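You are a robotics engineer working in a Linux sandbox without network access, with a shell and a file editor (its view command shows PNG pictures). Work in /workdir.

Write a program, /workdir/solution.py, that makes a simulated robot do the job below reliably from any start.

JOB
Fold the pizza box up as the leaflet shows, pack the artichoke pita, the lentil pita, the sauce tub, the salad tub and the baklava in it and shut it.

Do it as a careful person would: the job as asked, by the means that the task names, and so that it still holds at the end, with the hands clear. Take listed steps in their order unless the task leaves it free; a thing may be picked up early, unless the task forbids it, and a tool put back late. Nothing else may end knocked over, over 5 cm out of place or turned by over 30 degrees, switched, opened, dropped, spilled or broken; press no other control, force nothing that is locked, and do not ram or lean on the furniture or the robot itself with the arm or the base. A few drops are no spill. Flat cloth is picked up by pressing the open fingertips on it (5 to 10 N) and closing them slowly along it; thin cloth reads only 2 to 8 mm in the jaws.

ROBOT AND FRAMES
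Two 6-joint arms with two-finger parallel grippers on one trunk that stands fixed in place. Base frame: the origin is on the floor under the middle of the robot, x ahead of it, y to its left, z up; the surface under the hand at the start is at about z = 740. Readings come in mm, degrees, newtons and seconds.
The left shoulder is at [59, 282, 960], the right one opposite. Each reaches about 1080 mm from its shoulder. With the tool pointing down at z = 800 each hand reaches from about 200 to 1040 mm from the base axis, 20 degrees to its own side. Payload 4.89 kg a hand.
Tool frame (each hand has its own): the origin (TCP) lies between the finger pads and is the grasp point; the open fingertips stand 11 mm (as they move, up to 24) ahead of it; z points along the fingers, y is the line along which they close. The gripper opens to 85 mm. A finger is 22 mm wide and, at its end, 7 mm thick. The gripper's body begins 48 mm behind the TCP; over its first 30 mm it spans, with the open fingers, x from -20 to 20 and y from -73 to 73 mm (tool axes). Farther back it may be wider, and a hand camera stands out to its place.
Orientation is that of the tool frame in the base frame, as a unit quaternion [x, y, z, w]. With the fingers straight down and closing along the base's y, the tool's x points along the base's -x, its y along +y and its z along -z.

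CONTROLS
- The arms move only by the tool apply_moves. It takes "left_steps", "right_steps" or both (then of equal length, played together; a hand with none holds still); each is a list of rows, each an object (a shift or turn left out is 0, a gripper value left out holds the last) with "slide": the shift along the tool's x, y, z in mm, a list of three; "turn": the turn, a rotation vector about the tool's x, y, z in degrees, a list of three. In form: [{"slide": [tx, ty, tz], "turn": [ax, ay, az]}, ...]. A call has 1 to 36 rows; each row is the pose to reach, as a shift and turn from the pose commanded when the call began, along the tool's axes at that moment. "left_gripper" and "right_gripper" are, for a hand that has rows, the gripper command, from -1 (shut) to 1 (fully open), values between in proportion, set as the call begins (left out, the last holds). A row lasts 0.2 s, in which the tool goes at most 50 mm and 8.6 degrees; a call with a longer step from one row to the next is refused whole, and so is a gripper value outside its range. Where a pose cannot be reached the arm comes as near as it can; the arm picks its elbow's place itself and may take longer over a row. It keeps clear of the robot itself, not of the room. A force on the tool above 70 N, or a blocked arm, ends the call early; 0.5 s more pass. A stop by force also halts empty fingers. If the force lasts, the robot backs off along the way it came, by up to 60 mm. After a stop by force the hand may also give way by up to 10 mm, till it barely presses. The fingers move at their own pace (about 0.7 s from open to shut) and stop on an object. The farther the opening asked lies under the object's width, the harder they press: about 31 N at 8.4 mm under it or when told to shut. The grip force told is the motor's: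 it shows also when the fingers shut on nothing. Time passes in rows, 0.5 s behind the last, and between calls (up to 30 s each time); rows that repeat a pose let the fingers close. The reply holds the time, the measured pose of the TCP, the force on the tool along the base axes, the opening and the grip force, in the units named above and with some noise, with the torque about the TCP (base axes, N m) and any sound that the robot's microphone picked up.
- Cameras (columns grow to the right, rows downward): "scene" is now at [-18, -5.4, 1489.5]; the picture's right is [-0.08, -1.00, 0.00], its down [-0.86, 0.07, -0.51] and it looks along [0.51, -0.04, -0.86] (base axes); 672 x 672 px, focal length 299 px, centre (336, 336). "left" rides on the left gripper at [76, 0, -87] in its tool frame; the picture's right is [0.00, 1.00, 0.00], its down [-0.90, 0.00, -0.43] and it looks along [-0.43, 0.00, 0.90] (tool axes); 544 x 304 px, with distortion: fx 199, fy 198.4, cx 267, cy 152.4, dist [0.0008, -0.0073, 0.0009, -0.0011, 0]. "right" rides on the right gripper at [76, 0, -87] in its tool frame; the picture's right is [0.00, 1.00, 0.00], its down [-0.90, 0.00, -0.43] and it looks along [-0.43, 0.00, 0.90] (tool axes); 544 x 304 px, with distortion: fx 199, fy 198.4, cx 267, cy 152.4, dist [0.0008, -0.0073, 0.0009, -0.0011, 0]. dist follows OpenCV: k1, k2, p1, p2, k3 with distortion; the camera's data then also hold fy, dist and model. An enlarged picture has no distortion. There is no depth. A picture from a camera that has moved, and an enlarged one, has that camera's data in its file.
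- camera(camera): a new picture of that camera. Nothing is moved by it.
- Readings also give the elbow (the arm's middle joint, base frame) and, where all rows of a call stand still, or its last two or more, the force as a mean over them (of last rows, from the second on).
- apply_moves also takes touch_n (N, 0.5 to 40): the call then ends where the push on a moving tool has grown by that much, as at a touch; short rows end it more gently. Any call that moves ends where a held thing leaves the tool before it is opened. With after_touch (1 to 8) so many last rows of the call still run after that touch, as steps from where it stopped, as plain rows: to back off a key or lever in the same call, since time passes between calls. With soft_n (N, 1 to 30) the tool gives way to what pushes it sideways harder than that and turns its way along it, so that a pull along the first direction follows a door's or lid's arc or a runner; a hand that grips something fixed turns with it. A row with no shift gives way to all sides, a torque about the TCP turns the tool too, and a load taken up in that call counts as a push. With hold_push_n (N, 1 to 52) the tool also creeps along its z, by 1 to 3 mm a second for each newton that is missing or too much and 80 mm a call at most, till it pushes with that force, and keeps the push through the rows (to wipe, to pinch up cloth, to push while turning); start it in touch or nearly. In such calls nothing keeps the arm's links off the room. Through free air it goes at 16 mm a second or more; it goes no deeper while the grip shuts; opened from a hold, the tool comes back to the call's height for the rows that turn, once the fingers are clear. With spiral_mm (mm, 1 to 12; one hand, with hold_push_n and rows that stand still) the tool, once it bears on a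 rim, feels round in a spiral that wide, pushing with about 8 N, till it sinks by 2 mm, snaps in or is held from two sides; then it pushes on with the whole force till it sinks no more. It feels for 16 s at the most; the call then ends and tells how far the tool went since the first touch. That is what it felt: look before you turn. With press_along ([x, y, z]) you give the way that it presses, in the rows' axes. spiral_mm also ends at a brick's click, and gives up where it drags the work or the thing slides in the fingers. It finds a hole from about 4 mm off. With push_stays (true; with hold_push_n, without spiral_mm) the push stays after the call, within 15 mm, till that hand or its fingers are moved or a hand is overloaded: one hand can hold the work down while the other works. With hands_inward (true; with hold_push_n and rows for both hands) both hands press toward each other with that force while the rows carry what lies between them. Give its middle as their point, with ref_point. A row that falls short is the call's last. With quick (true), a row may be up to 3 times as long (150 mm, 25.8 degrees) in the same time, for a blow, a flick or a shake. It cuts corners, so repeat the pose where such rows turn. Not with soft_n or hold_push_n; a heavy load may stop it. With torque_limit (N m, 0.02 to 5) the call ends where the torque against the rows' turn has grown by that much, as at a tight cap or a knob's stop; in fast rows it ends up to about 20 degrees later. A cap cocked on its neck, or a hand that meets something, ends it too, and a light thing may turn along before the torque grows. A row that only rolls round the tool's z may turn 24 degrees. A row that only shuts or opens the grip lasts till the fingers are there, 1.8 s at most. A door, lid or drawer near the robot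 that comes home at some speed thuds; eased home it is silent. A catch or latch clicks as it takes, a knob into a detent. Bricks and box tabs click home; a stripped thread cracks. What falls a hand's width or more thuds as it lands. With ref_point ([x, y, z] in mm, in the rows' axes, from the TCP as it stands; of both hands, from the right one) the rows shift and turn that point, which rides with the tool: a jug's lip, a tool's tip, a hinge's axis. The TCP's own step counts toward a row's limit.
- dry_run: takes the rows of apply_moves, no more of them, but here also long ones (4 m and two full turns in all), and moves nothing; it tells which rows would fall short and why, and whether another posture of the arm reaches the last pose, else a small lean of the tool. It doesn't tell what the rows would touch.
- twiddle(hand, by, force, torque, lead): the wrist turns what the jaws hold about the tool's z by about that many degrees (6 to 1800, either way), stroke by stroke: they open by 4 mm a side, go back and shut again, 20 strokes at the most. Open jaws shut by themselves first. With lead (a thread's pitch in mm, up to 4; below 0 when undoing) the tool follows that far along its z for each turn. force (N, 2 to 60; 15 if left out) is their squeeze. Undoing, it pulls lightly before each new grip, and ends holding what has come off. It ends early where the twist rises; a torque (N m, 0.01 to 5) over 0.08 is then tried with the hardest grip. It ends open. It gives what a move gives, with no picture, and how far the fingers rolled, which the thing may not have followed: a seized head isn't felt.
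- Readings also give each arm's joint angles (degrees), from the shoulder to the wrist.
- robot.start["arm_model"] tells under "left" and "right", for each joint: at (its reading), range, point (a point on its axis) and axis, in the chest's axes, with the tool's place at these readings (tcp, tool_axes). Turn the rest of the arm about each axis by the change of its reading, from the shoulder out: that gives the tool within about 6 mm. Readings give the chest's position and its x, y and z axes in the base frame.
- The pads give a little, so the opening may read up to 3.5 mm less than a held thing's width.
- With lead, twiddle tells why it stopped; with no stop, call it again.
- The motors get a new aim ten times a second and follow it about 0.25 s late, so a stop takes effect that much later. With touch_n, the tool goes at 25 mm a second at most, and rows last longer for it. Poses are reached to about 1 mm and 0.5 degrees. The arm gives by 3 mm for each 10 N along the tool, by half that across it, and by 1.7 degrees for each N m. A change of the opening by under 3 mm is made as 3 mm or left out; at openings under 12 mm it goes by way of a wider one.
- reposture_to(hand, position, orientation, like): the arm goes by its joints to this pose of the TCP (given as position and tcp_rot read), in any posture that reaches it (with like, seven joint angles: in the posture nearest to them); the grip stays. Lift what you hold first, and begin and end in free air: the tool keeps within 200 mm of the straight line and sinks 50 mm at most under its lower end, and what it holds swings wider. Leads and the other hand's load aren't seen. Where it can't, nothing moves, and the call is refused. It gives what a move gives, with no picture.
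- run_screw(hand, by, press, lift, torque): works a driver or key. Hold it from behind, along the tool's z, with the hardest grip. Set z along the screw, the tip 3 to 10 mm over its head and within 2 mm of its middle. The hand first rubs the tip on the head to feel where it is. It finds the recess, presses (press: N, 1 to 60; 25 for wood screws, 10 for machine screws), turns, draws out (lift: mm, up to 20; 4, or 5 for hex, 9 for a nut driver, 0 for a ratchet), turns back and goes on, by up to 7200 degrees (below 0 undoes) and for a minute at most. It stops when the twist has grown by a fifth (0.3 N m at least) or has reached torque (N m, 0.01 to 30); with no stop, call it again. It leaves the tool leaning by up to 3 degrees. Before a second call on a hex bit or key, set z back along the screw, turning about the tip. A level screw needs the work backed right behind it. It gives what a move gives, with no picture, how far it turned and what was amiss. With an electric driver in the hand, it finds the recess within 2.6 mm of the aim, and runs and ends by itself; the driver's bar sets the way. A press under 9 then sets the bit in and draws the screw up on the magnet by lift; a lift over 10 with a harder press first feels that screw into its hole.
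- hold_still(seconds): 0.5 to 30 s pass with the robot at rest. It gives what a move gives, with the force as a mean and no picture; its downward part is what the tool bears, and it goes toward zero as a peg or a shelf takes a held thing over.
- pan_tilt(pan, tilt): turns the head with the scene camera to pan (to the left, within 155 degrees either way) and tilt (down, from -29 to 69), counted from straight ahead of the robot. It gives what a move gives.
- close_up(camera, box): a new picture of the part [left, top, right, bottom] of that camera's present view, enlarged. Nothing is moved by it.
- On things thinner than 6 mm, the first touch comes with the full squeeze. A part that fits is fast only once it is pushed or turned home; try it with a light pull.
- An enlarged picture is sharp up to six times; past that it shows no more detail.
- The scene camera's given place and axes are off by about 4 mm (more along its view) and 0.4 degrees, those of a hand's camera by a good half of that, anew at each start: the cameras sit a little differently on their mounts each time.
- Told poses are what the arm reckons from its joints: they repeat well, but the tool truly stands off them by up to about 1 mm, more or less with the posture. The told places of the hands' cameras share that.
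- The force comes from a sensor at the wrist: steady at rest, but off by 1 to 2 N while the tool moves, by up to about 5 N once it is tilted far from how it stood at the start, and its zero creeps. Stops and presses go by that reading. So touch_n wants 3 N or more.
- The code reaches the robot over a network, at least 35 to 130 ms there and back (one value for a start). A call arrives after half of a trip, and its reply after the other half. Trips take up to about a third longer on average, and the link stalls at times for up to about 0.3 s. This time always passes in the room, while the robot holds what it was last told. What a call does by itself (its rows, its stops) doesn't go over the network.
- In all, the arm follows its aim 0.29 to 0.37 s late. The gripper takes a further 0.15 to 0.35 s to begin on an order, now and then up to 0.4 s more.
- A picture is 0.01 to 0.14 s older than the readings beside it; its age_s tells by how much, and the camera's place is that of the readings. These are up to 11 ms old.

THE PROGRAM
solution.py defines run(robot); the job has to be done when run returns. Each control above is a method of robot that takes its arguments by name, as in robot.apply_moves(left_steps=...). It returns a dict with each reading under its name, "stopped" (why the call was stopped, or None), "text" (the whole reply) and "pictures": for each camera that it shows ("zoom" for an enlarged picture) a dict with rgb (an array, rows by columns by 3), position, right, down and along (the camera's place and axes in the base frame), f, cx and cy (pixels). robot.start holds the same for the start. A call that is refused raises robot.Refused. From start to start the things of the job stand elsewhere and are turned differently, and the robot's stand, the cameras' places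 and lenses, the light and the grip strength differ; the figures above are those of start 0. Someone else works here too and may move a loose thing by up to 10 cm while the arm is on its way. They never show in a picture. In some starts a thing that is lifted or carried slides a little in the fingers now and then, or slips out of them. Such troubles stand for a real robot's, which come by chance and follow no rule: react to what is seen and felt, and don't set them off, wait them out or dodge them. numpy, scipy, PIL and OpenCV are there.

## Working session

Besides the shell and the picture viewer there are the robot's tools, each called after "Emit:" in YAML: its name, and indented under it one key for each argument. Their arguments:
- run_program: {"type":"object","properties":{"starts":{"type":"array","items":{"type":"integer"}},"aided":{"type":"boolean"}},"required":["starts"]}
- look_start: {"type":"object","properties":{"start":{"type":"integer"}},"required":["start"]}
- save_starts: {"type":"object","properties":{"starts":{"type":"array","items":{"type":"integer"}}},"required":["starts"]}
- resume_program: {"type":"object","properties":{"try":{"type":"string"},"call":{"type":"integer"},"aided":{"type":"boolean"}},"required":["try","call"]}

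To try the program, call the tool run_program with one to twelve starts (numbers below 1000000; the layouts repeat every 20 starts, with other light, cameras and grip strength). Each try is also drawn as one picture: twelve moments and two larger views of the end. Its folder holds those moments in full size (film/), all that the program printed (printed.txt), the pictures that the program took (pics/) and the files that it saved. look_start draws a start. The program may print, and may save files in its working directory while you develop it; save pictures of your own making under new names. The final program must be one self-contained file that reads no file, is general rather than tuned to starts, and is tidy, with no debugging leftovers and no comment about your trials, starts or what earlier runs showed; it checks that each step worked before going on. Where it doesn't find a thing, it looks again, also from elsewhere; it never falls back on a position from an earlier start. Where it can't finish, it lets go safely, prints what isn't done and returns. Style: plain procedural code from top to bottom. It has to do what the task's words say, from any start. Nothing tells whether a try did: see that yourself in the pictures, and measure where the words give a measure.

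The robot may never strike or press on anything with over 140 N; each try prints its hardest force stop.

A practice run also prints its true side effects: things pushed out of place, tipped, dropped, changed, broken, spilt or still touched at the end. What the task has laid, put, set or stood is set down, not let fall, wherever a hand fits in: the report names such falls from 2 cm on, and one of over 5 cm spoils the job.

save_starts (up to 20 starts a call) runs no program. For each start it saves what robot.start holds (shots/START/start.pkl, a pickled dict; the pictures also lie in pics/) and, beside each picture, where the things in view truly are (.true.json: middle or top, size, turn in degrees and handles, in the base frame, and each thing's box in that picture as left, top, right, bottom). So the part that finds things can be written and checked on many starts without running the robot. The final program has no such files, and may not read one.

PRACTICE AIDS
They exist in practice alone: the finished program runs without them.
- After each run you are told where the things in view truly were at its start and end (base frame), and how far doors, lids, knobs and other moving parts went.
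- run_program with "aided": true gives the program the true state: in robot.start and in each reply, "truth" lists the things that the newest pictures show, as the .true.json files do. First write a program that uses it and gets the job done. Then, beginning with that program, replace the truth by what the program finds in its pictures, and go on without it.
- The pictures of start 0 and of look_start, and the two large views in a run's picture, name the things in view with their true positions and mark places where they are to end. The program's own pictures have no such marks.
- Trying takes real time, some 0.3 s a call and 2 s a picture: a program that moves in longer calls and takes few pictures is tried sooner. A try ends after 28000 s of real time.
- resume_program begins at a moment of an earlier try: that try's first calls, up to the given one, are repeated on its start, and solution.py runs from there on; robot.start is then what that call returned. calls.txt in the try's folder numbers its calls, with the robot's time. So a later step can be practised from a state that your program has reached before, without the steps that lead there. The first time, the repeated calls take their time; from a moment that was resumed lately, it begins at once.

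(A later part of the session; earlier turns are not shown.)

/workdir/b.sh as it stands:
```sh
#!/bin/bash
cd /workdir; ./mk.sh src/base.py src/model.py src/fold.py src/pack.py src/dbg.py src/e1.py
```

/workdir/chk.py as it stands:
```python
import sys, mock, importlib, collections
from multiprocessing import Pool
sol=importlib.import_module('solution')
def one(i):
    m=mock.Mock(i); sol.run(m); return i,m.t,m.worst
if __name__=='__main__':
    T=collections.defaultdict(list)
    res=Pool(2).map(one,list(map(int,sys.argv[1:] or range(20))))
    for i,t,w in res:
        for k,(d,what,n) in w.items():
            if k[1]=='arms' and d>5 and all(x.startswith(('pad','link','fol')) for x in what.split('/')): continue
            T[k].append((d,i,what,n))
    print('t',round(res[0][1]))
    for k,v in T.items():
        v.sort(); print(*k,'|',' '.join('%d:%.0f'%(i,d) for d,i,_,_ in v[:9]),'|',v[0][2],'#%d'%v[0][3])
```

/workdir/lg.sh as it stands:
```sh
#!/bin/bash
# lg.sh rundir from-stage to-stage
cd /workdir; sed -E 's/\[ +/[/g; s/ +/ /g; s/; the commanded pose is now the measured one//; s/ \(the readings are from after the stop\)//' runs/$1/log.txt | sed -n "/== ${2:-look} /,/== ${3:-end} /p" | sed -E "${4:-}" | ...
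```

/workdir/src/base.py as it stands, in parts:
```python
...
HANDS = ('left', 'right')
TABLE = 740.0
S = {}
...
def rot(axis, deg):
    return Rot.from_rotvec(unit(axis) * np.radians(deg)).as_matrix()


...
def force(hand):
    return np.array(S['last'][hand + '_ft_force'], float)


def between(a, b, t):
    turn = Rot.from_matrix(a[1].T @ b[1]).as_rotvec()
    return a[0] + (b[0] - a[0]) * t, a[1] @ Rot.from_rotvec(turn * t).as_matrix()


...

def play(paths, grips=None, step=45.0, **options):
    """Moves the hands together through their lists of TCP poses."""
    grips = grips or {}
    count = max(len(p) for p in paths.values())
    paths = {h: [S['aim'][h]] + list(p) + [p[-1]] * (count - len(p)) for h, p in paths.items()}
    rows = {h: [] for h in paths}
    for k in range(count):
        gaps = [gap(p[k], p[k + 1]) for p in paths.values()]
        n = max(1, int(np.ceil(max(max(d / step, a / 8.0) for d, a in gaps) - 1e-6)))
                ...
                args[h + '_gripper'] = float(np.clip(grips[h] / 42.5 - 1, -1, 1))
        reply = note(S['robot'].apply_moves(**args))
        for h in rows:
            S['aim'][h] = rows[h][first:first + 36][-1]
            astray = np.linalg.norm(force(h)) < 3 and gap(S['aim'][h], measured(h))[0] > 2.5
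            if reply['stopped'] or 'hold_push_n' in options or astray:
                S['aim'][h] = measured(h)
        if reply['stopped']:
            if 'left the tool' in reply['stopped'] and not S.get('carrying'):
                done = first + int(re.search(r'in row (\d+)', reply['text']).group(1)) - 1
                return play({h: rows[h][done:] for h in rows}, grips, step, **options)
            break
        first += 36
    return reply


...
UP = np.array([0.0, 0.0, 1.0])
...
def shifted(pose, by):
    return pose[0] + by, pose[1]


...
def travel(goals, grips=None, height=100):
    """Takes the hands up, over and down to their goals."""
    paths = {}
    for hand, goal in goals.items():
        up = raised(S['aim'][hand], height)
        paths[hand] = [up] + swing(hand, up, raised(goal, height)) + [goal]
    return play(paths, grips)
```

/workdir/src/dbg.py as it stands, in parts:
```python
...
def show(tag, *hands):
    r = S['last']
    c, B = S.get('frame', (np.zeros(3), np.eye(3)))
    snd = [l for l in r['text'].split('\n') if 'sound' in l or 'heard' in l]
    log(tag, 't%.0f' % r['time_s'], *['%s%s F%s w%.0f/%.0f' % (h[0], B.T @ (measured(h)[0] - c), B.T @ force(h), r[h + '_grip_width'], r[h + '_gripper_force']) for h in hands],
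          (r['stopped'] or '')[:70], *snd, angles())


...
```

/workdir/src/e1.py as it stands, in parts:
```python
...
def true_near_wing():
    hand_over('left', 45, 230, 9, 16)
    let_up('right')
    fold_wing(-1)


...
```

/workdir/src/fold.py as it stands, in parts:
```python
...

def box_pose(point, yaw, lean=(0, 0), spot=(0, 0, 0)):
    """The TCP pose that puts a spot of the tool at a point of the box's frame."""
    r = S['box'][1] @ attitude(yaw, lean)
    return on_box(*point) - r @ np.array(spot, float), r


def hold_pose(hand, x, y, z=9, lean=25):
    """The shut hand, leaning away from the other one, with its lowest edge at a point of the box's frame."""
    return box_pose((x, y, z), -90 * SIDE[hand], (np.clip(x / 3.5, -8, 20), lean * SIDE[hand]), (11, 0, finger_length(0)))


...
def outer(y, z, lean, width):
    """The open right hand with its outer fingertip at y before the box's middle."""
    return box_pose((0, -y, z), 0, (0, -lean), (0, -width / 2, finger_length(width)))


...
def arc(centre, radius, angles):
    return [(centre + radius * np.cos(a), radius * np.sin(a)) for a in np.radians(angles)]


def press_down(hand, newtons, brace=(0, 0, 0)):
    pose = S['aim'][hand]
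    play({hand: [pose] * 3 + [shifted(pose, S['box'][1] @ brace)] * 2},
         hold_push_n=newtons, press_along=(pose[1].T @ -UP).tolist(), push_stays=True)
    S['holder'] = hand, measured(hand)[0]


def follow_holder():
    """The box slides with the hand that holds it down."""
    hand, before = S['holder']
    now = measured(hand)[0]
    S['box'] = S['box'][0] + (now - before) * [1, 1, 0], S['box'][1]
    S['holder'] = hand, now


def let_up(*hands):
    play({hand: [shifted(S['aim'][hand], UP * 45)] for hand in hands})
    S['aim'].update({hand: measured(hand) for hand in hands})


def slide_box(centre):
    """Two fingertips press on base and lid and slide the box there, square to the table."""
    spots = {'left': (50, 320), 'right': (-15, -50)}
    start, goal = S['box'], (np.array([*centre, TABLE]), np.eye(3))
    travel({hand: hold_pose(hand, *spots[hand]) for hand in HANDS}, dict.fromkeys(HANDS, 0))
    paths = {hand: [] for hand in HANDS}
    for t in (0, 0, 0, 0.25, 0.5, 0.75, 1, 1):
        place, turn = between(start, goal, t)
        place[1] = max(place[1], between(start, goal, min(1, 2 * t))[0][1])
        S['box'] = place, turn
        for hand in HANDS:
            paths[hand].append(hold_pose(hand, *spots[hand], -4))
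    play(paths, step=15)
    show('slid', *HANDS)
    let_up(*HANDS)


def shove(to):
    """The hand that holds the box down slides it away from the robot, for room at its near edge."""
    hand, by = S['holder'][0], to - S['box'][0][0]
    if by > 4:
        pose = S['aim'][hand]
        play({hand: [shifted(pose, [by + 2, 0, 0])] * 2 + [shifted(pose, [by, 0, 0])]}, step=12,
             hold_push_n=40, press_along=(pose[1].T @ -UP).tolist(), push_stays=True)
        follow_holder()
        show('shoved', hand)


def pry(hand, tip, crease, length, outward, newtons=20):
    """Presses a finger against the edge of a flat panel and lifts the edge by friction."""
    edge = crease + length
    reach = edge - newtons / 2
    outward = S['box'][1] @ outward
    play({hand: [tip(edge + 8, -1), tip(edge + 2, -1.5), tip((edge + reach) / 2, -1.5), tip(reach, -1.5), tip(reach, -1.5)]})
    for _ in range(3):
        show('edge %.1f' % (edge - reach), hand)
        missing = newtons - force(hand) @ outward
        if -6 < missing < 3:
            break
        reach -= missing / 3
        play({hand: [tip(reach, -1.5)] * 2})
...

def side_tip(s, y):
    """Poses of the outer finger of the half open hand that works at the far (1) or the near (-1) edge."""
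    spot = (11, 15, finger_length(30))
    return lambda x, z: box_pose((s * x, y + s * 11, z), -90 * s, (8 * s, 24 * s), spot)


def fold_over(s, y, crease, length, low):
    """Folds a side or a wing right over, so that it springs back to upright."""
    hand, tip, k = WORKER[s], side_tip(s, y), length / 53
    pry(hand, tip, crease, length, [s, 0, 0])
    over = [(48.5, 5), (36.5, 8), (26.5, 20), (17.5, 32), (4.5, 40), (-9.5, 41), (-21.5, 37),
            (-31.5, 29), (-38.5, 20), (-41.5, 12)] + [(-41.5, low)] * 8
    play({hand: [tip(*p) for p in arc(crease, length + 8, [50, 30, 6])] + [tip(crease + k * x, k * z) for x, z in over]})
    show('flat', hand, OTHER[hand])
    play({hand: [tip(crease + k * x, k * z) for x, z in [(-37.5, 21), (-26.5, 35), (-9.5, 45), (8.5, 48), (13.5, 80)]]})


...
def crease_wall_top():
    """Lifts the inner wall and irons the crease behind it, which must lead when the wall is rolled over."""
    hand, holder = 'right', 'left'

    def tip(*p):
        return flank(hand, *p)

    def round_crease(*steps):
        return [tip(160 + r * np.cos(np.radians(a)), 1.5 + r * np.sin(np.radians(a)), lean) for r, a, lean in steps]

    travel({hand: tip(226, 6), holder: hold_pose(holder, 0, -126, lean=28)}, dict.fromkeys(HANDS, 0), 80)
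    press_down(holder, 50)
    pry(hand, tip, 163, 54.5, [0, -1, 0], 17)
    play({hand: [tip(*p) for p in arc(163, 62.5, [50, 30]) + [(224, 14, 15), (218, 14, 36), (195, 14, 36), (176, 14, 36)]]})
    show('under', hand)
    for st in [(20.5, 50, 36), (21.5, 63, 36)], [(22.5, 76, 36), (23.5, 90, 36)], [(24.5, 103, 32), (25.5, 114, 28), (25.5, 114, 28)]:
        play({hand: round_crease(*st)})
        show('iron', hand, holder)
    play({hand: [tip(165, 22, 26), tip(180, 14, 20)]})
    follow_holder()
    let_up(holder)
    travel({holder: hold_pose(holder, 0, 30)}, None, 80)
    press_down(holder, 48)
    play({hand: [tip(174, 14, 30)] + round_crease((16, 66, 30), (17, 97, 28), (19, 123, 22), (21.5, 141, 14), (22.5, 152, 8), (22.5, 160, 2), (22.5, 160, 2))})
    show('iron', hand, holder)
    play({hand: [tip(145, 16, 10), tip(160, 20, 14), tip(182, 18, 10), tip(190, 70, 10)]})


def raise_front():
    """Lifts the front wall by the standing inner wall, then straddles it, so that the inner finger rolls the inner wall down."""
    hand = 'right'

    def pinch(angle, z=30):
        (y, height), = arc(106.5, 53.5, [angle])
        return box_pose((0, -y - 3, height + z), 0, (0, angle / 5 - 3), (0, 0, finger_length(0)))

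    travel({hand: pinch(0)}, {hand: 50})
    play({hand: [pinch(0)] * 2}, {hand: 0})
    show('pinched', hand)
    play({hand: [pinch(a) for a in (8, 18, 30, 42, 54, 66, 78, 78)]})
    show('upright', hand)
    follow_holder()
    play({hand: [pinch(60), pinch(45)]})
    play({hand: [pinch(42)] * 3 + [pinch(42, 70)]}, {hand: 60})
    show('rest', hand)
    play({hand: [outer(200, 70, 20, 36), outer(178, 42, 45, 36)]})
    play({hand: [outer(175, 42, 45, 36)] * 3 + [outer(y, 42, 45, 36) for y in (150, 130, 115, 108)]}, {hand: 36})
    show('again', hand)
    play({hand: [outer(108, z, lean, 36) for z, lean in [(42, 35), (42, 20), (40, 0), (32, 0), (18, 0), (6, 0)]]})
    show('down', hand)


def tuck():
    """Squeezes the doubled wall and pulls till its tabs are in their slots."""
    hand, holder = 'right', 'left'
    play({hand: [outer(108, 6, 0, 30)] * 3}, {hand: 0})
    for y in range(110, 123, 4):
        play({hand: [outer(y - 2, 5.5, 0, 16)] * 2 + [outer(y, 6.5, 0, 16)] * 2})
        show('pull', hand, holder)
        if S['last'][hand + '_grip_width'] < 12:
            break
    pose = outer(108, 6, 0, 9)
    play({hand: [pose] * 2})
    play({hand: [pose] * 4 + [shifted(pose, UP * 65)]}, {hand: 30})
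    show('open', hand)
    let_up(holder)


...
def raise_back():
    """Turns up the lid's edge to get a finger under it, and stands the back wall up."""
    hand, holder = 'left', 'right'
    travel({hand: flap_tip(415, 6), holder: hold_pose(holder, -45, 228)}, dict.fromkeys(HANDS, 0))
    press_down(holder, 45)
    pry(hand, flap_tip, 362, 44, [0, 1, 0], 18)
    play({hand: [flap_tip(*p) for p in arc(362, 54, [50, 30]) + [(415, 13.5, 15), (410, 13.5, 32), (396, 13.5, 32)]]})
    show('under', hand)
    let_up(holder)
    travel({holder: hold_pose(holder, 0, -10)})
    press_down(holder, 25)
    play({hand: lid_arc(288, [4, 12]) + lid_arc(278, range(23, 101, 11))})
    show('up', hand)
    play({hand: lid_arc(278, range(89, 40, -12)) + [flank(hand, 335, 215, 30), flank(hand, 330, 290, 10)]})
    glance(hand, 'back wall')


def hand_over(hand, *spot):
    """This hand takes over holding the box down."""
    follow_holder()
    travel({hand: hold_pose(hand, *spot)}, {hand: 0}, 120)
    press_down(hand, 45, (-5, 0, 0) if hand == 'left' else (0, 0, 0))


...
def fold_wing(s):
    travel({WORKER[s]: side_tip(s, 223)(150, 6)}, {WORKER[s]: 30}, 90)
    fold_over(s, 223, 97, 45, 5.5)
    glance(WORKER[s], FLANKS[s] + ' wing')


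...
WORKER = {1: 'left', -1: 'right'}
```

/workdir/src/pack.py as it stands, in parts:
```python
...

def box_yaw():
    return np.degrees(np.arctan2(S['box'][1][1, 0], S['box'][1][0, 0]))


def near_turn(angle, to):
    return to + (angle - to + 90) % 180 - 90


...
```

View /workdir/pics/a.png

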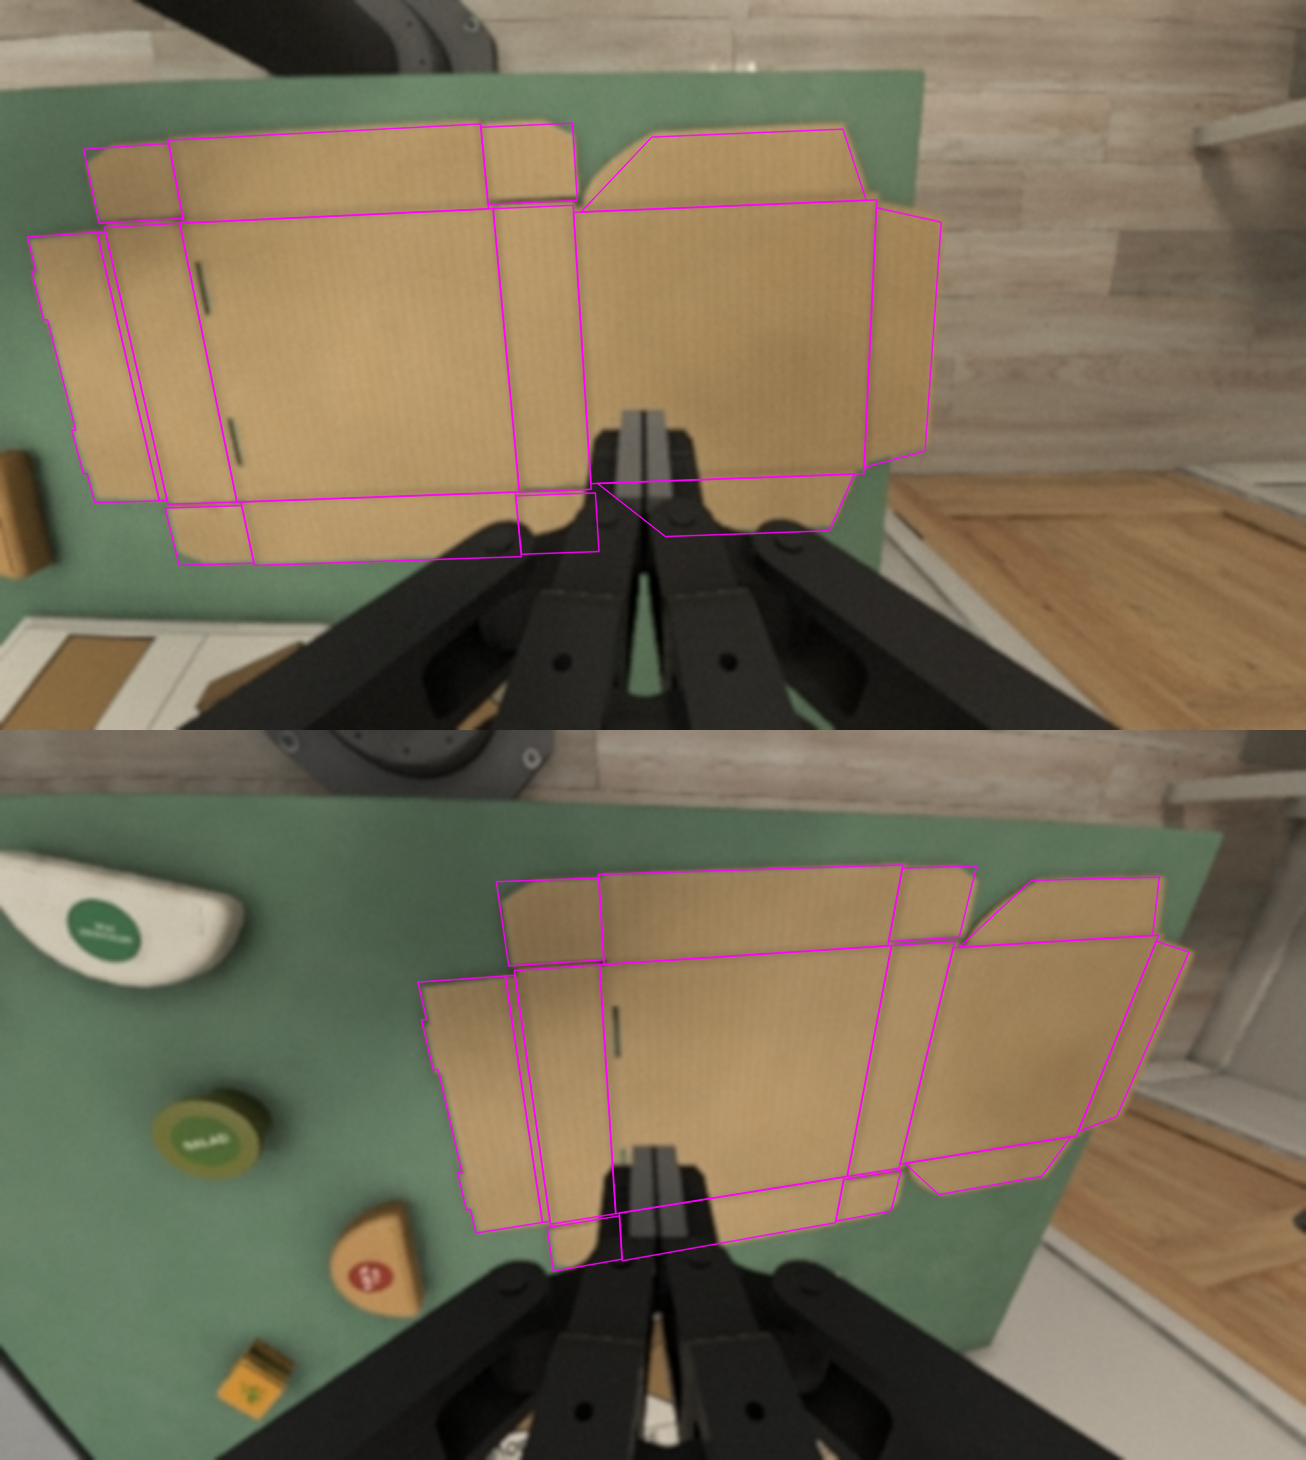

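```bash
cd /workdir; python3 - <<'E'
p='src/base.py'; s=open(p).read()
s=s.replace("def play(paths, grips=None, step=45.0, **options):","def play(paths, grips=None, step=45.0, restarts=4, **options):")
s=s.replace("and not S.get('carrying'):","and restarts and not S.get('carrying'):")
s=s.replace("grips, step, **options)","grips, step, restarts - 1, **options)")
open(p,'w').write(s)

p='src/fold.py'; s=open(p).read()
a=s.index('def slide_box'); b=s.index('def side_tip')
s=s[:a]+'''def slide_box(centre):
    """Two fingertips press on base and lid and slide the box there, square to the table. They slip a little, so they aim beyond."""
    spots = {'left': (50, 320), 'right': (-15, -50)}
    start, place = S['box'], np.array([*centre, TABLE])
    goal = place + np.clip((place - start[0]) * 0.3, -6, 6), rot(UP, -0.4 * box_yaw())
    travel({hand: hold_pose(hand, *spots[hand]) for hand in HANDS}, dict.fromkeys(HANDS, 0))
    paths = {hand: [] for hand in HANDS}
    for t in (0, 0, 0, 0.25, 0.5, 0.75, 1, 1):
        S['box'] = between(start, goal, t)
        S['box'][0][1] = max(S['box'][0][1], between(start, goal, min(1, 2 * t))[0][1])
        for hand in HANDS:
            paths[hand].append(hold_pose(hand, *spots[hand], -4))
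    play(paths, step=15)
    show('slid', *HANDS)
    let_up(*HANDS)
    S['box'] = place, np.eye(3)


def shove(to):
    """The hand that holds the box down slides it away from the robot, for room at its near edge."""
    hand, by = S['holder'][0], to - S['box'][0][0]
    if by > 4:
        press_down(hand, 16)
        pose = S['aim'][hand]
        play({hand: [shifted(pose, [by + 2, 0, 0])] * 2 + [shifted(pose, [by, 0, 0])]}, step=9,
             hold_push_n=16, press_along=(pose[1].T @ -UP).tolist(), push_stays=True)
        follow_holder()
        show('shoved', hand)
        press_down(hand, 45)


def pry(hand, tip, crease, length, outward, newtons=20):
    """Presses a finger against the edge of a flat panel and lifts the edge by friction. The hand starts beside that edge."""
    edge, outward, idle = crease + length, S['box'][1] @ outward, force(hand)
    for wanted in (newtons, newtons + 4, newtons + 8):
        overlap = wanted / 2
        play({hand: [tip(edge + 8, -1)] + [tip(edge - x, -1.5) for x in (-2, overlap / 2, overlap, overlap)]})
        for _ in range(3):
            show('edge %.1f' % overlap, hand)
            missing = wanted - (force(hand) - idle) @ outward
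            if -6 < missing < 2:
                break
            overlap += missing / 3
            play({hand: [tip(edge - overlap, -1.5)] * 2})
        play({hand: [tip(crease + length * np.cos(a) - overlap * np.cos(a / 2), length * np.sin(a) - overlap * np.sin(a / 2) * (a > 0.3))
                     for a in np.radians([3, 7, 12, 17, 24, 32, 41, 50, 58])]})
        show('pried %s' % idle, hand)
        lifted = np.linalg.norm(force(hand) - idle) > 2.5
        follow_holder()
        play({hand: [tip(*p) for p in arc(crease, length + 9, [50, 30, 15])]})
        if lifted:
            return


'''+s[b:]
s=s.replace("[tip(*p) for p in arc(crease, length + 8, [50, 30, 6])] + [tip(crease + k * x","[tip(crease + length + 8, 6)] + [tip(crease + k * x")
s=s.replace("[tip(*p) for p in arc(163, 62.5, [50, 30]) + [(224, 14, 15), (218, 14, 36), (195, 14, 36), (176, 14, 36)]]})\n    show('under', hand)\n"
"    for st in [(20.5, 50, 36), (21.5, 63, 36)], [(22.5, 76, 36), (23.5, 90, 36)], [(24.5, 103, 32), (25.5, 114, 28), (25.5, 114, 28)]:\n        play({hand: round_crease(*st)})\n        show('iron', hand, holder)\n",
"[tip(*p) for p in [(224, 14, 15), (218, 14, 36), (195, 14, 36), (184, 14, 36)] + [(176, 14, 36)] * 3]\n"
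"          + round_crease((20.5, 50, 36), (21.5, 63, 36), (22.5, 76, 36), (23.5, 90, 36), (24.5, 103, 32), (25.5, 114, 28), (25.5, 114, 28))})\n    show('iron', hand, holder)\n")
s=s.replace("arc(362, 54, [50, 30]) + [(415, 13.5, 15)","[(415, 13.5, 15)")
s=s.replace("for y in (150, 130, 115, 108)]}, {hand: 36})","for y in (150, 130, 118, 112)]}, {hand: 36})")
s=s.replace("""    play({hand: [outer(108, z, lean, 36) for z, lean in [(42, 35), (42, 20), (40, 0), (32, 0), (18, 0), (6, 0)]]})
""","""    play({hand: [outer(111.5, z, lean, 36) for z, lean in [(42, 35), (42, 20), (40, 0)]]})
    show('level', hand)
    play({hand: [outer(111, z, 0, 36) for z in (32, 18, 6)]})
""")
s=s.replace("[outer(108, 6, 0, 30)] * 3","[outer(109, 6, 0, 30)] * 3")
s=s.replace('''    travel({WORKER[s]: side_tip(s, 223)(150, 6)}, {WORKER[s]: 30}, 90)
    fold_over(s, 223, 97, 45, 5.5)''','''    y = 223 if s > 0 else 242
    travel({WORKER[s]: side_tip(s, y)(150, 6)}, {WORKER[s]: 30}, 90)
    fold_over(s, y, 97, 45, 5.5)''')
s=s.replace('''def box_pose(''','''def box_yaw():
    return np.degrees(np.arctan2(S['box'][1][1, 0], S['box'][1][0, 0]))


def box_pose(''',1)
open(p,'w').write(s)
p='src/pack.py'; s=open(p).read()
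a=s.index('def box_yaw'); b=s.index('def near_turn')
s=s[:a]+s[b:]
open(p,'w').write(s)
p='src/e1.py'; s=open(p).read()
s=s.replace("hand_over('left', 45, 230, 9, 16)","hand_over('left', 45, 250, 9, 16)")
open(p,'w').write(s)
E
./b.sh; grep -n "round_crease" src/fold.py; python3 chk.py 2>&1 | tail -40
```

```text
171:    def round_crease(*steps):
178:          + round_crease((20.5, 50, 36), (21.5, 63, 36), (22.5, 76, 36), (23.5, 90, 36), (24.5, 103, 32), (25.5, 114, 28), (25.5, 114, 28))})
185:    play({hand: [tip(174, 14, 30)] + round_crease((16, 66, 30), (17, 97, 28), (19, 123, 22), (21.5, 141, 14), (22.5, 152, 8), (22.5, 160, 2), (22.5, 160, 2))})
t 630
far left leaflet | 14:3 2:20 8:20 6:20 19:21 7:21 10:22 15:22 16:22 | link1 #8
wing1 left leaflet | 14:6 2:15 8:17 7:20 19:22 6:22 10:24 11:24 16:24 | link1 #166
ear1 right leaflet | 12:11 4:20 14:21 | link-1 #57
back arms | 7:22 | sh/body #153
pack right leaflet | 13:24 | link-1 #236
ear3 left leaflet | 14:18 | link1 #118
```

Emit:
run_program:
  starts: [72,29,23,57]
  aided: true

```text
start 72: the program ran to its end; ended at 517 s after 261 calls; force stops 2, the hardest at 83 N; side effects: lunch lentil was dropped, not set down; lunch baklava was dropped, not set down; lentil pita was let fall 5 cm into its place; picture: runs/039_start72/film.png
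truly, at the start (base frame, mm): pizza box middle [391.0, 146.0, 741.0], turned -4.0 degrees; artichoke pita middle [347.0, -141.0, 753.0], turned 177.0 degrees; pizza box inside top [391.0, 148.0, 743.0], turned -4.0 degrees; lentil pita middle [505.0, -127.0, 753.0], turned 37.0 degrees; sauce tub middle [319.0, -222.0, 754.0], turned 22.0 degrees; salad tub middle [473.0, -237.0, 754.0], turned -52.0 degrees; baklava middle [435.0, -334.0, 752.0], turned 81.0 degrees; box leaflet middle [680.0, 158.0, 873.0], turned -91.0 degrees; pizza box right side middle [518.0, 137.0, 741.0], turned to 0.0 degrees (shut 90.0, open 0.0); slotted comb middle [514.0, -515.0, 764.0], turned -90.0 degrees; pizza box right front ear middle [509.0, 5.0, 741.0], turned to -0.0 degrees (shut 90.0, open 0.0); comb holder middle [490.0, -515.0, 749.0], turned -90.0 degrees; slotted comb middle [466.0, -515.0, 764.0], turned -90.0 degrees; pizza box right back ear middle [528.0, 269.0, 741.0], turned to 0.0 degrees (shut 90.0, open 0.0); pizza box front wall middle [381.0, 13.0, 741.0], turned to -0.0 degrees (shut 90.0, open 0.0); pizza box back wall middle [400.0, 279.0, 741.0], turned to -0.0 degrees (shut 90.0, open 0.0)
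truly, at the end (base frame, mm): pizza box middle [436.0, 139.0, 741.0], turned 5.0 degrees; artichoke pita middle [394.0, 81.0, 770.0], turned 166.0 degrees; pizza box inside top [436.0, 141.0, 743.0], turned 5.0 degrees; lentil pita middle [381.0, -58.0, 767.0], turned -3.0 degrees; sauce tub middle [469.0, 89.0, 757.0], turned 84.0 degrees; salad tub middle [459.0, -36.0, 754.0], turned -93.0 degrees; baklava middle [363.0, 192.0, 762.0], turned 15.0 degrees; pizza box lid flap middle [429.0, 232.0, 995.0], turned to 47.4 degrees (shut 90.0, open 0.0); pizza box lid middle [426.0, 265.0, 882.0], turned to 49.6 degrees (shut 90.0, open 0.0); pizza box left lid wing middle [308.0, 255.0, 886.0], turned to -1.2 degrees (shut 90.0, open 0.0); pizza box right lid wing middle [525.0, 252.0, 882.0], turned to 89.0 degrees (shut 90.0, open 0.0); pizza box inner wall middle [447.0, 14.0, 799.0], turned to 37.6 degrees (shut 90.0, open 0.0); pizza box left front ear middle [371.0, 29.0, 770.0], turned to 87.6 degrees (shut 90.0, open 0.0); pizza box wall top middle [449.0, -7.0, 779.0], turned to 61.9 degrees (shut 90.0, open 0.0); pizza box front wall middle [447.0, 13.0, 759.0], turned to 40.0 degrees (shut 90.0, open 0.0); pizza box back wall middle [426.0, 263.0, 762.0], turned to 48.8 degrees (shut 90.0, open 0.0)
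truly, parts that move: pizza box right side turns from 90 (shut) to 0 (open) degrees: 0 at the start, 0 to 160.2 on the way, 86 at the end; pizza box right front ear turns from 90 (shut) to 0 (open) degrees: -0 at the start, -75.3 to 172 on the way, 87.4 at the end; pizza box right back ear turns from 90 (shut) to 0 (open) degrees: 0 at the start, -75.2 to 172 on the way, 89.1 at the end; pizza box front wall turns from 90 (shut) to 0 (open) degrees: -0 at the start, -0 to 91.4 on the way, 40 at the end; pizza box back wall turns from 90 (shut) to 0 (open) degrees: -0 at the start, -0.6 to 90.8 on the way, 48.8 at the end; pizza box left front ear turns from 90 (shut) to 0 (open) degrees: -0 at the start, -76.2 to 172 on the way, 87.6 at the end; pizza box lid turns from 90 (shut) to 0 (open) degrees: 0 at the start, -0.1 to 89.3 on the way, 49.6 at the end; pizza box wall top turns from 90 (shut) to 0 (open) degrees: -0 at the start, -0 to 130.8 on the way, 61.9 at the end

start 29: the program ran to its end; ended at 492 s after 234 calls; force stops 0; side effects: none; picture: runs/039_start29/film.png
truly, at the start (base frame, mm): pizza box middle [708.0, 218.0, 741.0], turned 24.0 degrees; artichoke pita middle [701.0, -125.0, 753.0], turned -57.0 degrees; pizza box inside top [707.0, 219.0, 743.0], turned 24.0 degrees; lentil pita middle [902.0, -81.0, 753.0], turned -22.0 degrees; sauce tub middle [555.0, -202.0, 754.0], turned -31.0 degrees; salad tub middle [651.0, -234.0, 754.0], turned -158.0 degrees; baklava middle [884.0, -206.0, 752.0], turned -54.0 degrees; pizza box left side middle [591.0, 166.0, 741.0], turned to 0.0 degrees (shut 90.0, open 0.0); medium divider middle [680.0, -365.0, 782.0], turned 0.0 degrees; tall divider middle [680.0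, -405.0, 790.0], turned 0.0 degrees; pizza box left front ear middle [645.0, 45.0, 741.0], turned to 0.0 degrees (shut 90.0, open 0.0); pizza box left back ear middle [537.0, 287.0, 741.0], turned to 0.0 degrees (shut 90.0, open 0.0); short divider middle [680.0, -445.0, 774.0], turned 0.0 degrees; short divider middle [680.0, -485.0, 774.0], turned 0.0 degrees; divider holder middle [680.0, -465.0, 753.0], turned -90.0 degrees; tall divider middle [680.0, -525.0, 790.0], turned 0.0 degrees
truly, at the end (base frame, mm): pizza box middle [707.0, 44.0, 741.0], turned -3.0 degrees; artichoke pita middle [678.0, 98.0, 756.0], turned 178.0 degrees; pizza box inside top [707.0, 46.0, 743.0], turned -3.0 degrees; lentil pita middle [978.0, -64.0, 753.0], turned -16.0 degrees; sauce tub middle [758.0, 94.0, 757.0], turned 85.0 degrees; salad tub middle [754.0, -7.0, 757.0], turned -100.0 degrees; baklava middle [768.0, 44.0, 754.0], turned -180.0 degrees; pizza box lid flap middle [713.0, 151.0, 995.0], turned to 52.6 degrees (shut 90.0, open 0.0); pizza box lid middle [714.0, 178.0, 882.0], turned to 46.2 degrees (shut 90.0, open 0.0); pizza box left lid wing middle [617.0, 161.0, 884.0], turned to 93.2 degrees (shut 90.0, open 0.0); pizza box right lid wing middle [809.0, 151.0, 884.0], turned to 92.7 degrees (shut 90.0, open 0.0); pizza box inner wall middle [701.0, -82.0, 799.0], turned to 38.9 degrees (shut 90.0, open 0.0); pizza box left front ear middle [627.0, -57.0, 771.0], turned to 87.0 degrees (shut 90.0, open 0.0); pizza box wall top middle [700.0, -103.0, 779.0], turned to 61.2 degrees (shut 90.0, open 0.0); pizza box front wall middle [701.0, -83.0, 758.0], turned to 39.5 degrees (shut 90.0, open 0.0); pizza box back wall middle [714.0, 168.0, 761.0], turned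 to 48.3 degrees (shut 90.0, open 0.0)
truly, parts that move: pizza box left side turns from 90 (shut) to 0 (open) degrees: 0 at the start, 0 to 160.2 on the way, 84.7 at the end; pizza box left front ear turns from 90 (shut) to 0 (open) degrees: 0 at the start, -75.3 to 172 on the way, 87 at the end; pizza box left back ear turns from 90 (shut) to 0 (open) degrees: 0 at the start, -75.2 to 172 on the way, 88.8 at the end; pizza box lid turns from 90 (shut) to 0 (open) degrees: 0 at the start, -0.1 to 83.1 on the way, 46.2 at the end; pizza box front wall turns from 90 (shut) to 0 (open) degrees: -0 at the start, -0 to 91.4 on the way, 39.5 at the end; pizza box back wall turns from 90 (shut) to 0 (open) degrees: -0 at the start, -0.5 to 91 on the way, 48.3 at the end; pizza box wall top turns from 90 (shut) to 0 (open) degrees: -0 at the start, -0 to 127.7 on the way, 61.2 at the end; pizza box inner wall turns from 90 (shut) to 0 (open) degrees: -0 at the start, -0.1 to 67 on the way, 38.9 at the end

start 23: the program ran to its end; ended at 488 s after 235 calls; force stops 0; side effects: none; picture: runs/039_start23/film.png
truly, at the start (base frame, mm): pizza box middle [535.0, 320.0, 741.0], turned -17.0 degrees; artichoke pita middle [490.0, 16.0, 753.0], turned 85.0 degrees; pizza box inside top [536.0, 321.0, 743.0], turned -17.0 degrees; lentil pita middle [774.0, -58.0, 753.0], turned -15.0 degrees; sauce tub middle [441.0, -106.0, 754.0], turned -103.0 degrees; salad tub middle [637.0, -86.0, 754.0], turned 162.0 degrees; baklava middle [641.0, 61.0, 752.0], turned -157.0 degrees; medium divider middle [480.0, -265.0, 782.0], turned 0.0 degrees; tall divider middle [480.0, -305.0, 790.0], turned 0.0 degrees; pizza box back wall middle [575.0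, 447.0, 741.0], turned to -0.0 degrees (shut 90.0, open 0.0); short divider middle [480.0, -345.0, 774.0], turned 0.0 degrees; pizza box left back ear middle [453.0, 484.0, 741.0], turned to 0.0 degrees (shut 90.0, open 0.0); pizza box right back ear middle [697.0, 408.0, 741.0], turned to 0.0 degrees (shut 90.0, open 0.0); pizza box inner wall middle [477.0, 136.0, 741.0], turned to 0.0 degrees (shut 90.0, open 0.0); pizza box lid middle [613.0, 569.0, 741.0], turned to 0.0 degrees (shut 90.0, open 0.0); pizza box right front ear middle [617.0, 155.0, 741.0], turned to -0.0 degrees (shut 90.0, open 0.0)
truly, at the end (base frame, mm): pizza box middle [519.0, 224.0, 741.0], turned -1.0 degrees; pizza box wall top middle [517.0, 121.0, 795.0], turned to 81.2 degrees (shut 90.0, open 0.0); pizza box lid flap middle [517.0, 129.0, 772.0], turned to 87.4 degrees (shut 90.0, open 0.0); pizza box inner wall middle [517.0, 125.0, 769.0], turned to 98.0 degrees (shut 90.0, open 0.0); pizza box front wall middle [517.0, 118.0, 768.0], turned to 89.5 degrees (shut 90.0, open 0.0); pizza box lid middle [519.0, 231.0, 794.0], turned to 92.4 degrees (shut 90.0, open 0.0); pizza box back wall middle [522.0, 332.0, 768.0], turned to 87.7 degrees (shut 90.0, open 0.0); pizza box left lid wing middle [424.0, 230.0, 773.0], turned to 93.9 degrees (shut 90.0, open 0.0); pizza box left side middle [417.0, 227.0, 768.0], turned to 89.3 degrees (shut 90.0, open 0.0); pizza box right side middle [620.0, 222.0, 768.0], turned to 90.8 degrees (shut 90.0, open 0.0); box leaflet middle [832.0, 280.0, 873.0], turned -91.0 degrees; medium divider middle [480.0, -265.0, 782.0], turned 0.0 degrees
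truly, parts that move: pizza box back wall turns from 90 (shut) to 0 (open) degrees: -0 at the start, -0.5 to 90.5 on the way, 87.7 at the end; pizza box left back ear turns from 90 (shut) to 0 (open) degrees: 0 at the start, -75.4 to 172 on the way, 90.7 at the end; pizza box right back ear turns from 90 (shut) to 0 (open) degrees: 0 at the start, -76.7 to 172 on the way, 90.2 at the end; pizza box inner wall turns from 90 (shut) to 0 (open) degrees: 0 at the start, -0.2 to 109.8 on the way, 98 at the end; pizza box lid turns from 90 (shut) to 0 (open) degrees: 0 at the start, -0.2 to 92.4 on the way, 92.4 at the end; pizza box right front ear turns from 90 (shut) to 0 (open) degrees: -0 at the start, -76.7 to 172 on the way, 89.6 at the end; pizza box left front ear turns from 90 (shut) to 0 (open) degrees: -0 at the start, -75.5 to 172 on the way, 89.6 at the end; pizza box front wall turns from 90 (shut) to 0 (open) degrees: -0 at the start, -0 to 90 on the way, 89.5 at the end

start 57: the program ran to its end; ended at 449 s after 231 calls; force stops 1, the hardest at 73 N; side effects: none; picture: runs/039_start57/film.png
truly, at the start (base frame, mm): pizza box middle [473.0, 303.0, 741.0], turned 9.0 degrees; artichoke pita middle [312.0, -40.0, 753.0], turned -105.0 degrees; pizza box inside top [472.0, 305.0, 743.0], turned 9.0 degrees; lentil pita middle [549.0, 27.0, 753.0], turned 178.0 degrees; sauce tub middle [326.0, -154.0, 754.0], turned 28.0 degrees; salad tub middle [429.0, -34.0, 754.0], turned 99.0 degrees; baklava middle [652.0, -83.0, 752.0], turned 173.0 degrees; box leaflet middle [745.0, 224.0, 873.0], turned -91.0 degrees; pizza box right side middle [599.0, 324.0, 741.0], turned to 0.0 degrees (shut 90.0, open 0.0); pizza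 box right back ear middle [577.0, 455.0, 741.0], turned to 0.0 degrees (shut 90.0, open 0.0); pizza box back wall middle [451.0, 435.0, 741.0], turned to -0.0 degrees (shut 90.0, open 0.0); pizza box right front ear middle [621.0, 193.0, 741.0], turned to -0.0 degrees (shut 90.0, open 0.0); pizza box front wall middle [494.0, 172.0, 741.0], turned to -0.0 degrees (shut 90.0, open 0.0); medium divider middle [380.0, -315.0, 782.0], turned 0.0 degrees; pizza box wall top middle [499.0, 142.0, 741.0], turned to -0.0 degrees (shut 90.0, open 0.0); pizza box right lid wing middle [546.0, 584.0, 741.0], turned to 0.0 degrees (shut 90.0, open 0.0)
truly, at the end (base frame, mm): pizza box middle [381.0, 406.0, 741.0], turned 14.0 degrees; artichoke pita middle [430.0, 237.0, 753.0], turned -179.0 degrees; lentil pita middle [427.0, 159.0, 753.0], turned 178.0 degrees; sauce tub middle [510.0, 257.0, 754.0], turned 89.0 degrees; salad tub middle [505.0, 138.0, 754.0], turned 88.0 degrees; baklava middle [515.0, 195.0, 752.0], turned 178.0 degrees; pizza box inner wall middle [414.0, 278.0, 804.0], turned to 23.5 degrees (shut 90.0, open 0.0); pizza box left front ear middle [324.0, 273.0, 777.0], turned to 66.1 degrees (shut 90.0, open 0.0); pizza box wall top middle [417.0, 264.0, 779.0], turned to 60.6 degrees (shut 90.0, open 0.0); pizza box lid flap middle [406.0, 307.0, 773.0], turned to 62.4 degrees (shut 90.0, open 0.0); pizza box lid middle [379.0, 415.0, 794.0], turned to 95.8 degrees (shut 90.0, open 0.0); pizza box front wall middle [413.0, 283.0, 759.0], turned to 39.8 degrees (shut 90.0, open 0.0); pizza box left lid wing middle [288.0, 389.0, 772.0], turned to 95.5 degrees (shut 90.0, open 0.0); pizza box back wall middle [355.0, 512.0, 768.0], turned to 84.7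 degrees (shut 90.0, open 0.0); pizza box left side middle [272.0, 378.0, 766.0], turned to 64.6 degrees (shut 90.0, open 0.0); pizza box right front ear middle [495.0, 316.0, 777.0], turned to 65.6 degrees (shut 90.0, open 0.0)
truly, parts that move: pizza box right side turns from 90 (shut) to 0 (open) degrees: 0 at the start, 0 to 160.4 on the way, 83.9 at the end; pizza box right back ear turns from 90 (shut) to 0 (open) degrees: 0 at the start, -75.8 to 172 on the way, 166.8 at the end; pizza box back wall turns from 90 (shut) to 0 (open) degrees: -0 at the start, -0.6 to 84.7 on the way, 84.7 at the end; pizza box right front ear turns from 90 (shut) to 0 (open) degrees: -0 at the start, -75.9 to 172 on the way, 65.6 at the end; pizza box front wall turns from 90 (shut) to 0 (open) degrees: -0 at the start, -0 to 91.5 on the way, 39.8 at the end; pizza box wall top turns from 90 (shut) to 0 (open) degrees: -0 at the start, -0 to 128.6 on the way, 60.6 at the end; pizza box right lid wing turns from 90 (shut) to 0 (open) degrees: 0 at the start, 0 to 172 on the way, 82.8 at the end; pizza box left front ear turns from 90 (shut) to 0 (open) degrees: -0 at the start, -75.5 to 172 on the way, 66.1 at the end
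```

```bash
cd /workdir; for s in 72 29 23 57; do echo S$s; ./lg.sh 039_start$s raise carry 's/ (lbe|rbe)=[-0-9]+//g; s/ l\[[^]]*\] F\[[^]]*\] w0\/[0-9]+//' | grep -v "^==\|pinched\|upright"| head -12; done; grep -h "MOVED" runs/039*/log.txt
```

```text
S72
rest t150 r[-0.3 -147.4 129.7] F[0.2 -0.6 0.2] w60/0 fw=32 iw=19 lfe=90 ls=82 rfe=91 rs=82 wt=46 box 401,157,741 y1 t0
again t155 r[-0. -115.6 72.3] F[-0.8 -4.3 2. ] w39/1 fw=86 iw=23 lfe=94 ls=82 rfe=96 rs=82 wt=60 box 401,157,741 y1 t0
level t158 r[0.1 -91. 76.6] F[-6.4 -3.9 31.9] w42/14 fw=91 iw=41 lfe=101 ls=84 rfe=103 rs=84 wt=54 box 401,157,741 y1 t0
down t160 r[0.5 -92. 42.1] F[-4.6 -9.8 29.8] w88/0 fw=91 iw=52 lfe=100 ls=85 rfe=102 rs=85 wt=51 box 401,157,741 y1 t0
 #76 stopped in row 4 (right hand): the held thing left the tool
pull t165 r[0.3 -100.1 32.3] F[-3.2 18. 8.5] w63/10 fw=89 iw=65 lfe=90 ls=90 rfe=90 rs=90 wt=96 box 401,157,741 y1 t0
pull t167 r[0.1 -103.7 32.9] F[-3.5 19.1 9.6] w68/11 fw=89 iw=64 lfe=90 ls=90 rfe=90 rs=90 wt=96 box 401,157,741 y1 t0
pull t169 r[0.3 -107.3 33.4] F[-3.9 19.3 11.5] w72/13 fw=89 iw=64 lfe=90 ls=90 rfe=90 rs=90 wt=96 box 402,156,741 y1 t0
pull t170 r[0.3 -110.8 34.9] F[-2.6 20.2 13. ] w76/14 fw=89 iw=64 lfe=90 ls=90 rfe=90 rs=90 wt=96 box 402,156,741 y1 t0
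open t180 r[0.8 -108.3 91.2] F[-0.2 -0.4 -0.1] w30/0 fw=56 iw=37 lfe=89 ls=85 rfe=89 rs=84 wt=69 box 402,156,741 y1 t0
look fw=51 iw=37 lfe=89 ls=85 rfe=89 wt=62 box 401,157,741 y1 t0
S29
rest t157 r[1.8 -146.7 129. ] F[0.1 0.3 -0.2] w60/0 fw=31 iw=20 lfe=91 ls=82 rfe=93 rs=81 wt=46 box 733,184,741 y0 t0
again t162 r[2.2 -115.2 72.6] F[0.5 -3.6 3.4] w40/1 fw=84 iw=24 lfe=93 ls=82 rfe=97 rs=81 wt=61 box 734,185,741 y0 t0
level t165 r[2.2 -88.9 77. ] F[-4.6 2.4 23.6] w40/8 fw=91 iw=39 lfe=102 ls=84 rfe=107 rs=84 wt=54 box 734,185,741 y0 t0
down t167 r[2.8 -90.7 43.9] F[-3.4 -2.3 25.9] w88/3 fw=91 iw=56 lfe=101 ls=84 rfe=105 rs=85 wt=46 box 734,185,741 y0 t0
 #75 stopped in row 3 (right hand): the held thing left the tool
pull t171 r[1.8 -96.3 34. ] F[1.4 23.5 10.8] w54/13 fw=89 iw=67 lfe=90 ls=90 rfe=90 rs=90 wt=94 box 734,183,741 y0 t0
pull t174 r[2. -99.9 34.8] F[2.8 24.9 12.4] w59/15 fw=89 iw=67 lfe=90 ls=90 rfe=90 rs=90 wt=94 box 734,183,741 y0 t0
pull t175 r[2.1 -103.3 36.2] F[1.3 25.6 15.1] w63/16 fw=89 iw=67 lfe=90 ls=90 rfe=90 rs=90 wt=94 box 734,183,741 y0 t0
pull t177 r[2. -107.2 37. ] F[0.2 25.9 16.8] w68/17 fw=89 iw=67 lfe=90 ls=90 rfe=90 rs=90 wt=94 box 734,182,741 y0 t0
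open t188 r[2.6 -107.6 90.5] F[-0.5 0. 0.2] w30/0 fw=56 iw=40 lfe=89 ls=84 rfe=89 rs=83 wt=67 box 734,182,741 y0 t0
look fw=51 iw=39 lfe=89 ls=84 rfe=89 wt=61 box 733,183,741 y0 t0
S23
rest t167 r[2.2 -144.4 129.7] F[0.7 0.5 0.3] w60/0 fw=31 iw=17 lfe=91 ls=82 rfe=92 rs=82 wt=50 box 532,348,741 y-1 t0
again t171 r[2.2 -113.1 72.3] F[0.8 -3.4 3. ] w38/1 fw=89 iw=21 lfe=99 ls=82 rfe=99 rs=82 wt=59 box 533,348,741 y-1 t0
level t173 r[1.8 -89.9 64.1] F[1.2 1.4 2.6] w37/1 fw=87 iw=32 lfe=89 ls=89 rfe=89 rs=89 wt=88 box 533,348,741 y-1 t0
down t174 r[1.9 -89. 30.6] F[0.8 3.1 2. ] w37/2 fw=89 iw=52 lfe=90 ls=90 rfe=90 rs=90 wt=97 box 533,348,741 y-1 t0
pull t177 r[3.1 -97.7 30.2] F[6.2 7.2 -1. ] w9/40 fw=90 iw=110 lfe=90 ls=88 rfe=90 rs=88 wt=70 box 534,352,741 y-1 t0
 #84 heard: click, click
open t182 r[2.4 -100.4 95.4] F[-0.1 -0.1 0.1] w30/0 heard: click, click fw=90 iw=98 lfe=90 ls=89 rfe=90 rs=89 wt=81 box 534,352,741 y-1 t0
look fw=90 iw=98 lfe=90 ls=89 wt=81 box 534,351,741 y-1 t0
S57
rest t138 r[1.6 -145.9 130.1] F[0.1 0.3 -0.5] w60/0 fw=32 iw=19 lfe=91 ls=82 rfe=91 rs=82 wt=46 box 433,320,741 y-1 t0
again t142 r[1.9 -114.9 72.8] F[3.3 -2.4 2.7] w38/1 fw=85 iw=23 lfe=95 ls=82 rfe=95 rs=82 wt=61 box 433,321,741 y-1 t0
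level t145 r[1.6 -89.1 77.8] F[-4. -1.6 28.1] w40/10 fw=92 iw=37 lfe=103 ls=84 rfe=103 rs=84 wt=55 box 433,321,741 y-1 t0
 #72 stopped in row 3 (right hand): the force on the tool passed its limit at 73 N
down t146 r[4.1 -87.1 75.9] F[0.2 -1.2 7.4] w39/0 stopped in row 3 (right hand): the force on the tool passed its limit fw=85 iw=23 lfe=97 ls=84 rfe=97 rs=84 wt=68 box 436,329,741 y-1 t0
pull t150 r[0.3 -98.4 32.5] F[-0.2 7.1 8.4] w83/6 fw=84 iw=33 lfe=89 ls=91 rfe=89 rs=91 wt=85 box 435,325,741 y-2 t0
 #75 stopped in row 4 (right hand): the held thing left the tool
pull t153 r[0.2 -102.1 35.4] F[-2.8 8.4 18.6] w48/17 fw=79 iw=40 lfe=89 ls=90 rfe=89 rs=90 wt=76 box 435,318,742 y-1 t0
pull t154 r[1.3 -106.5 35.1] F[-1.1 6.8 18.9] w48/16 fw=79 iw=40 lfe=89 ls=90 rfe=89 rs=90 wt=76 box 435,314,742 y-1 t0
pull t156 r[1.1 -110.2 35.3] F[0.7 8.8 17.6] w48/16 fw=79 iw=41 lfe=89 ls=90 rfe=89 rs=90 wt=76 box 435,310,742 y-1 t0
 #80 stopped in row 6 (right hand): the held thing left the tool
open t166 r[1.1 -102. 86.5] F[-0.4 -0.3 0.4] w29/0 fw=57 iw=28 lfe=92 ls=84 rfe=91 rs=85 wt=80 box 437,326,741 y-1 t0
MOVED lentil pita (array([902., -81., 753.]), 68.0) (array([921., -76., 753.]), 69.0)
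MOVED lentil pita (array([921., -76., 753.]), 69.0) (array([976., -62., 753.]), 72.0)
MOVED baklava (array([339., -75., 958.]), 84.0) (array([220., -47., 752.]), 125.0)
```

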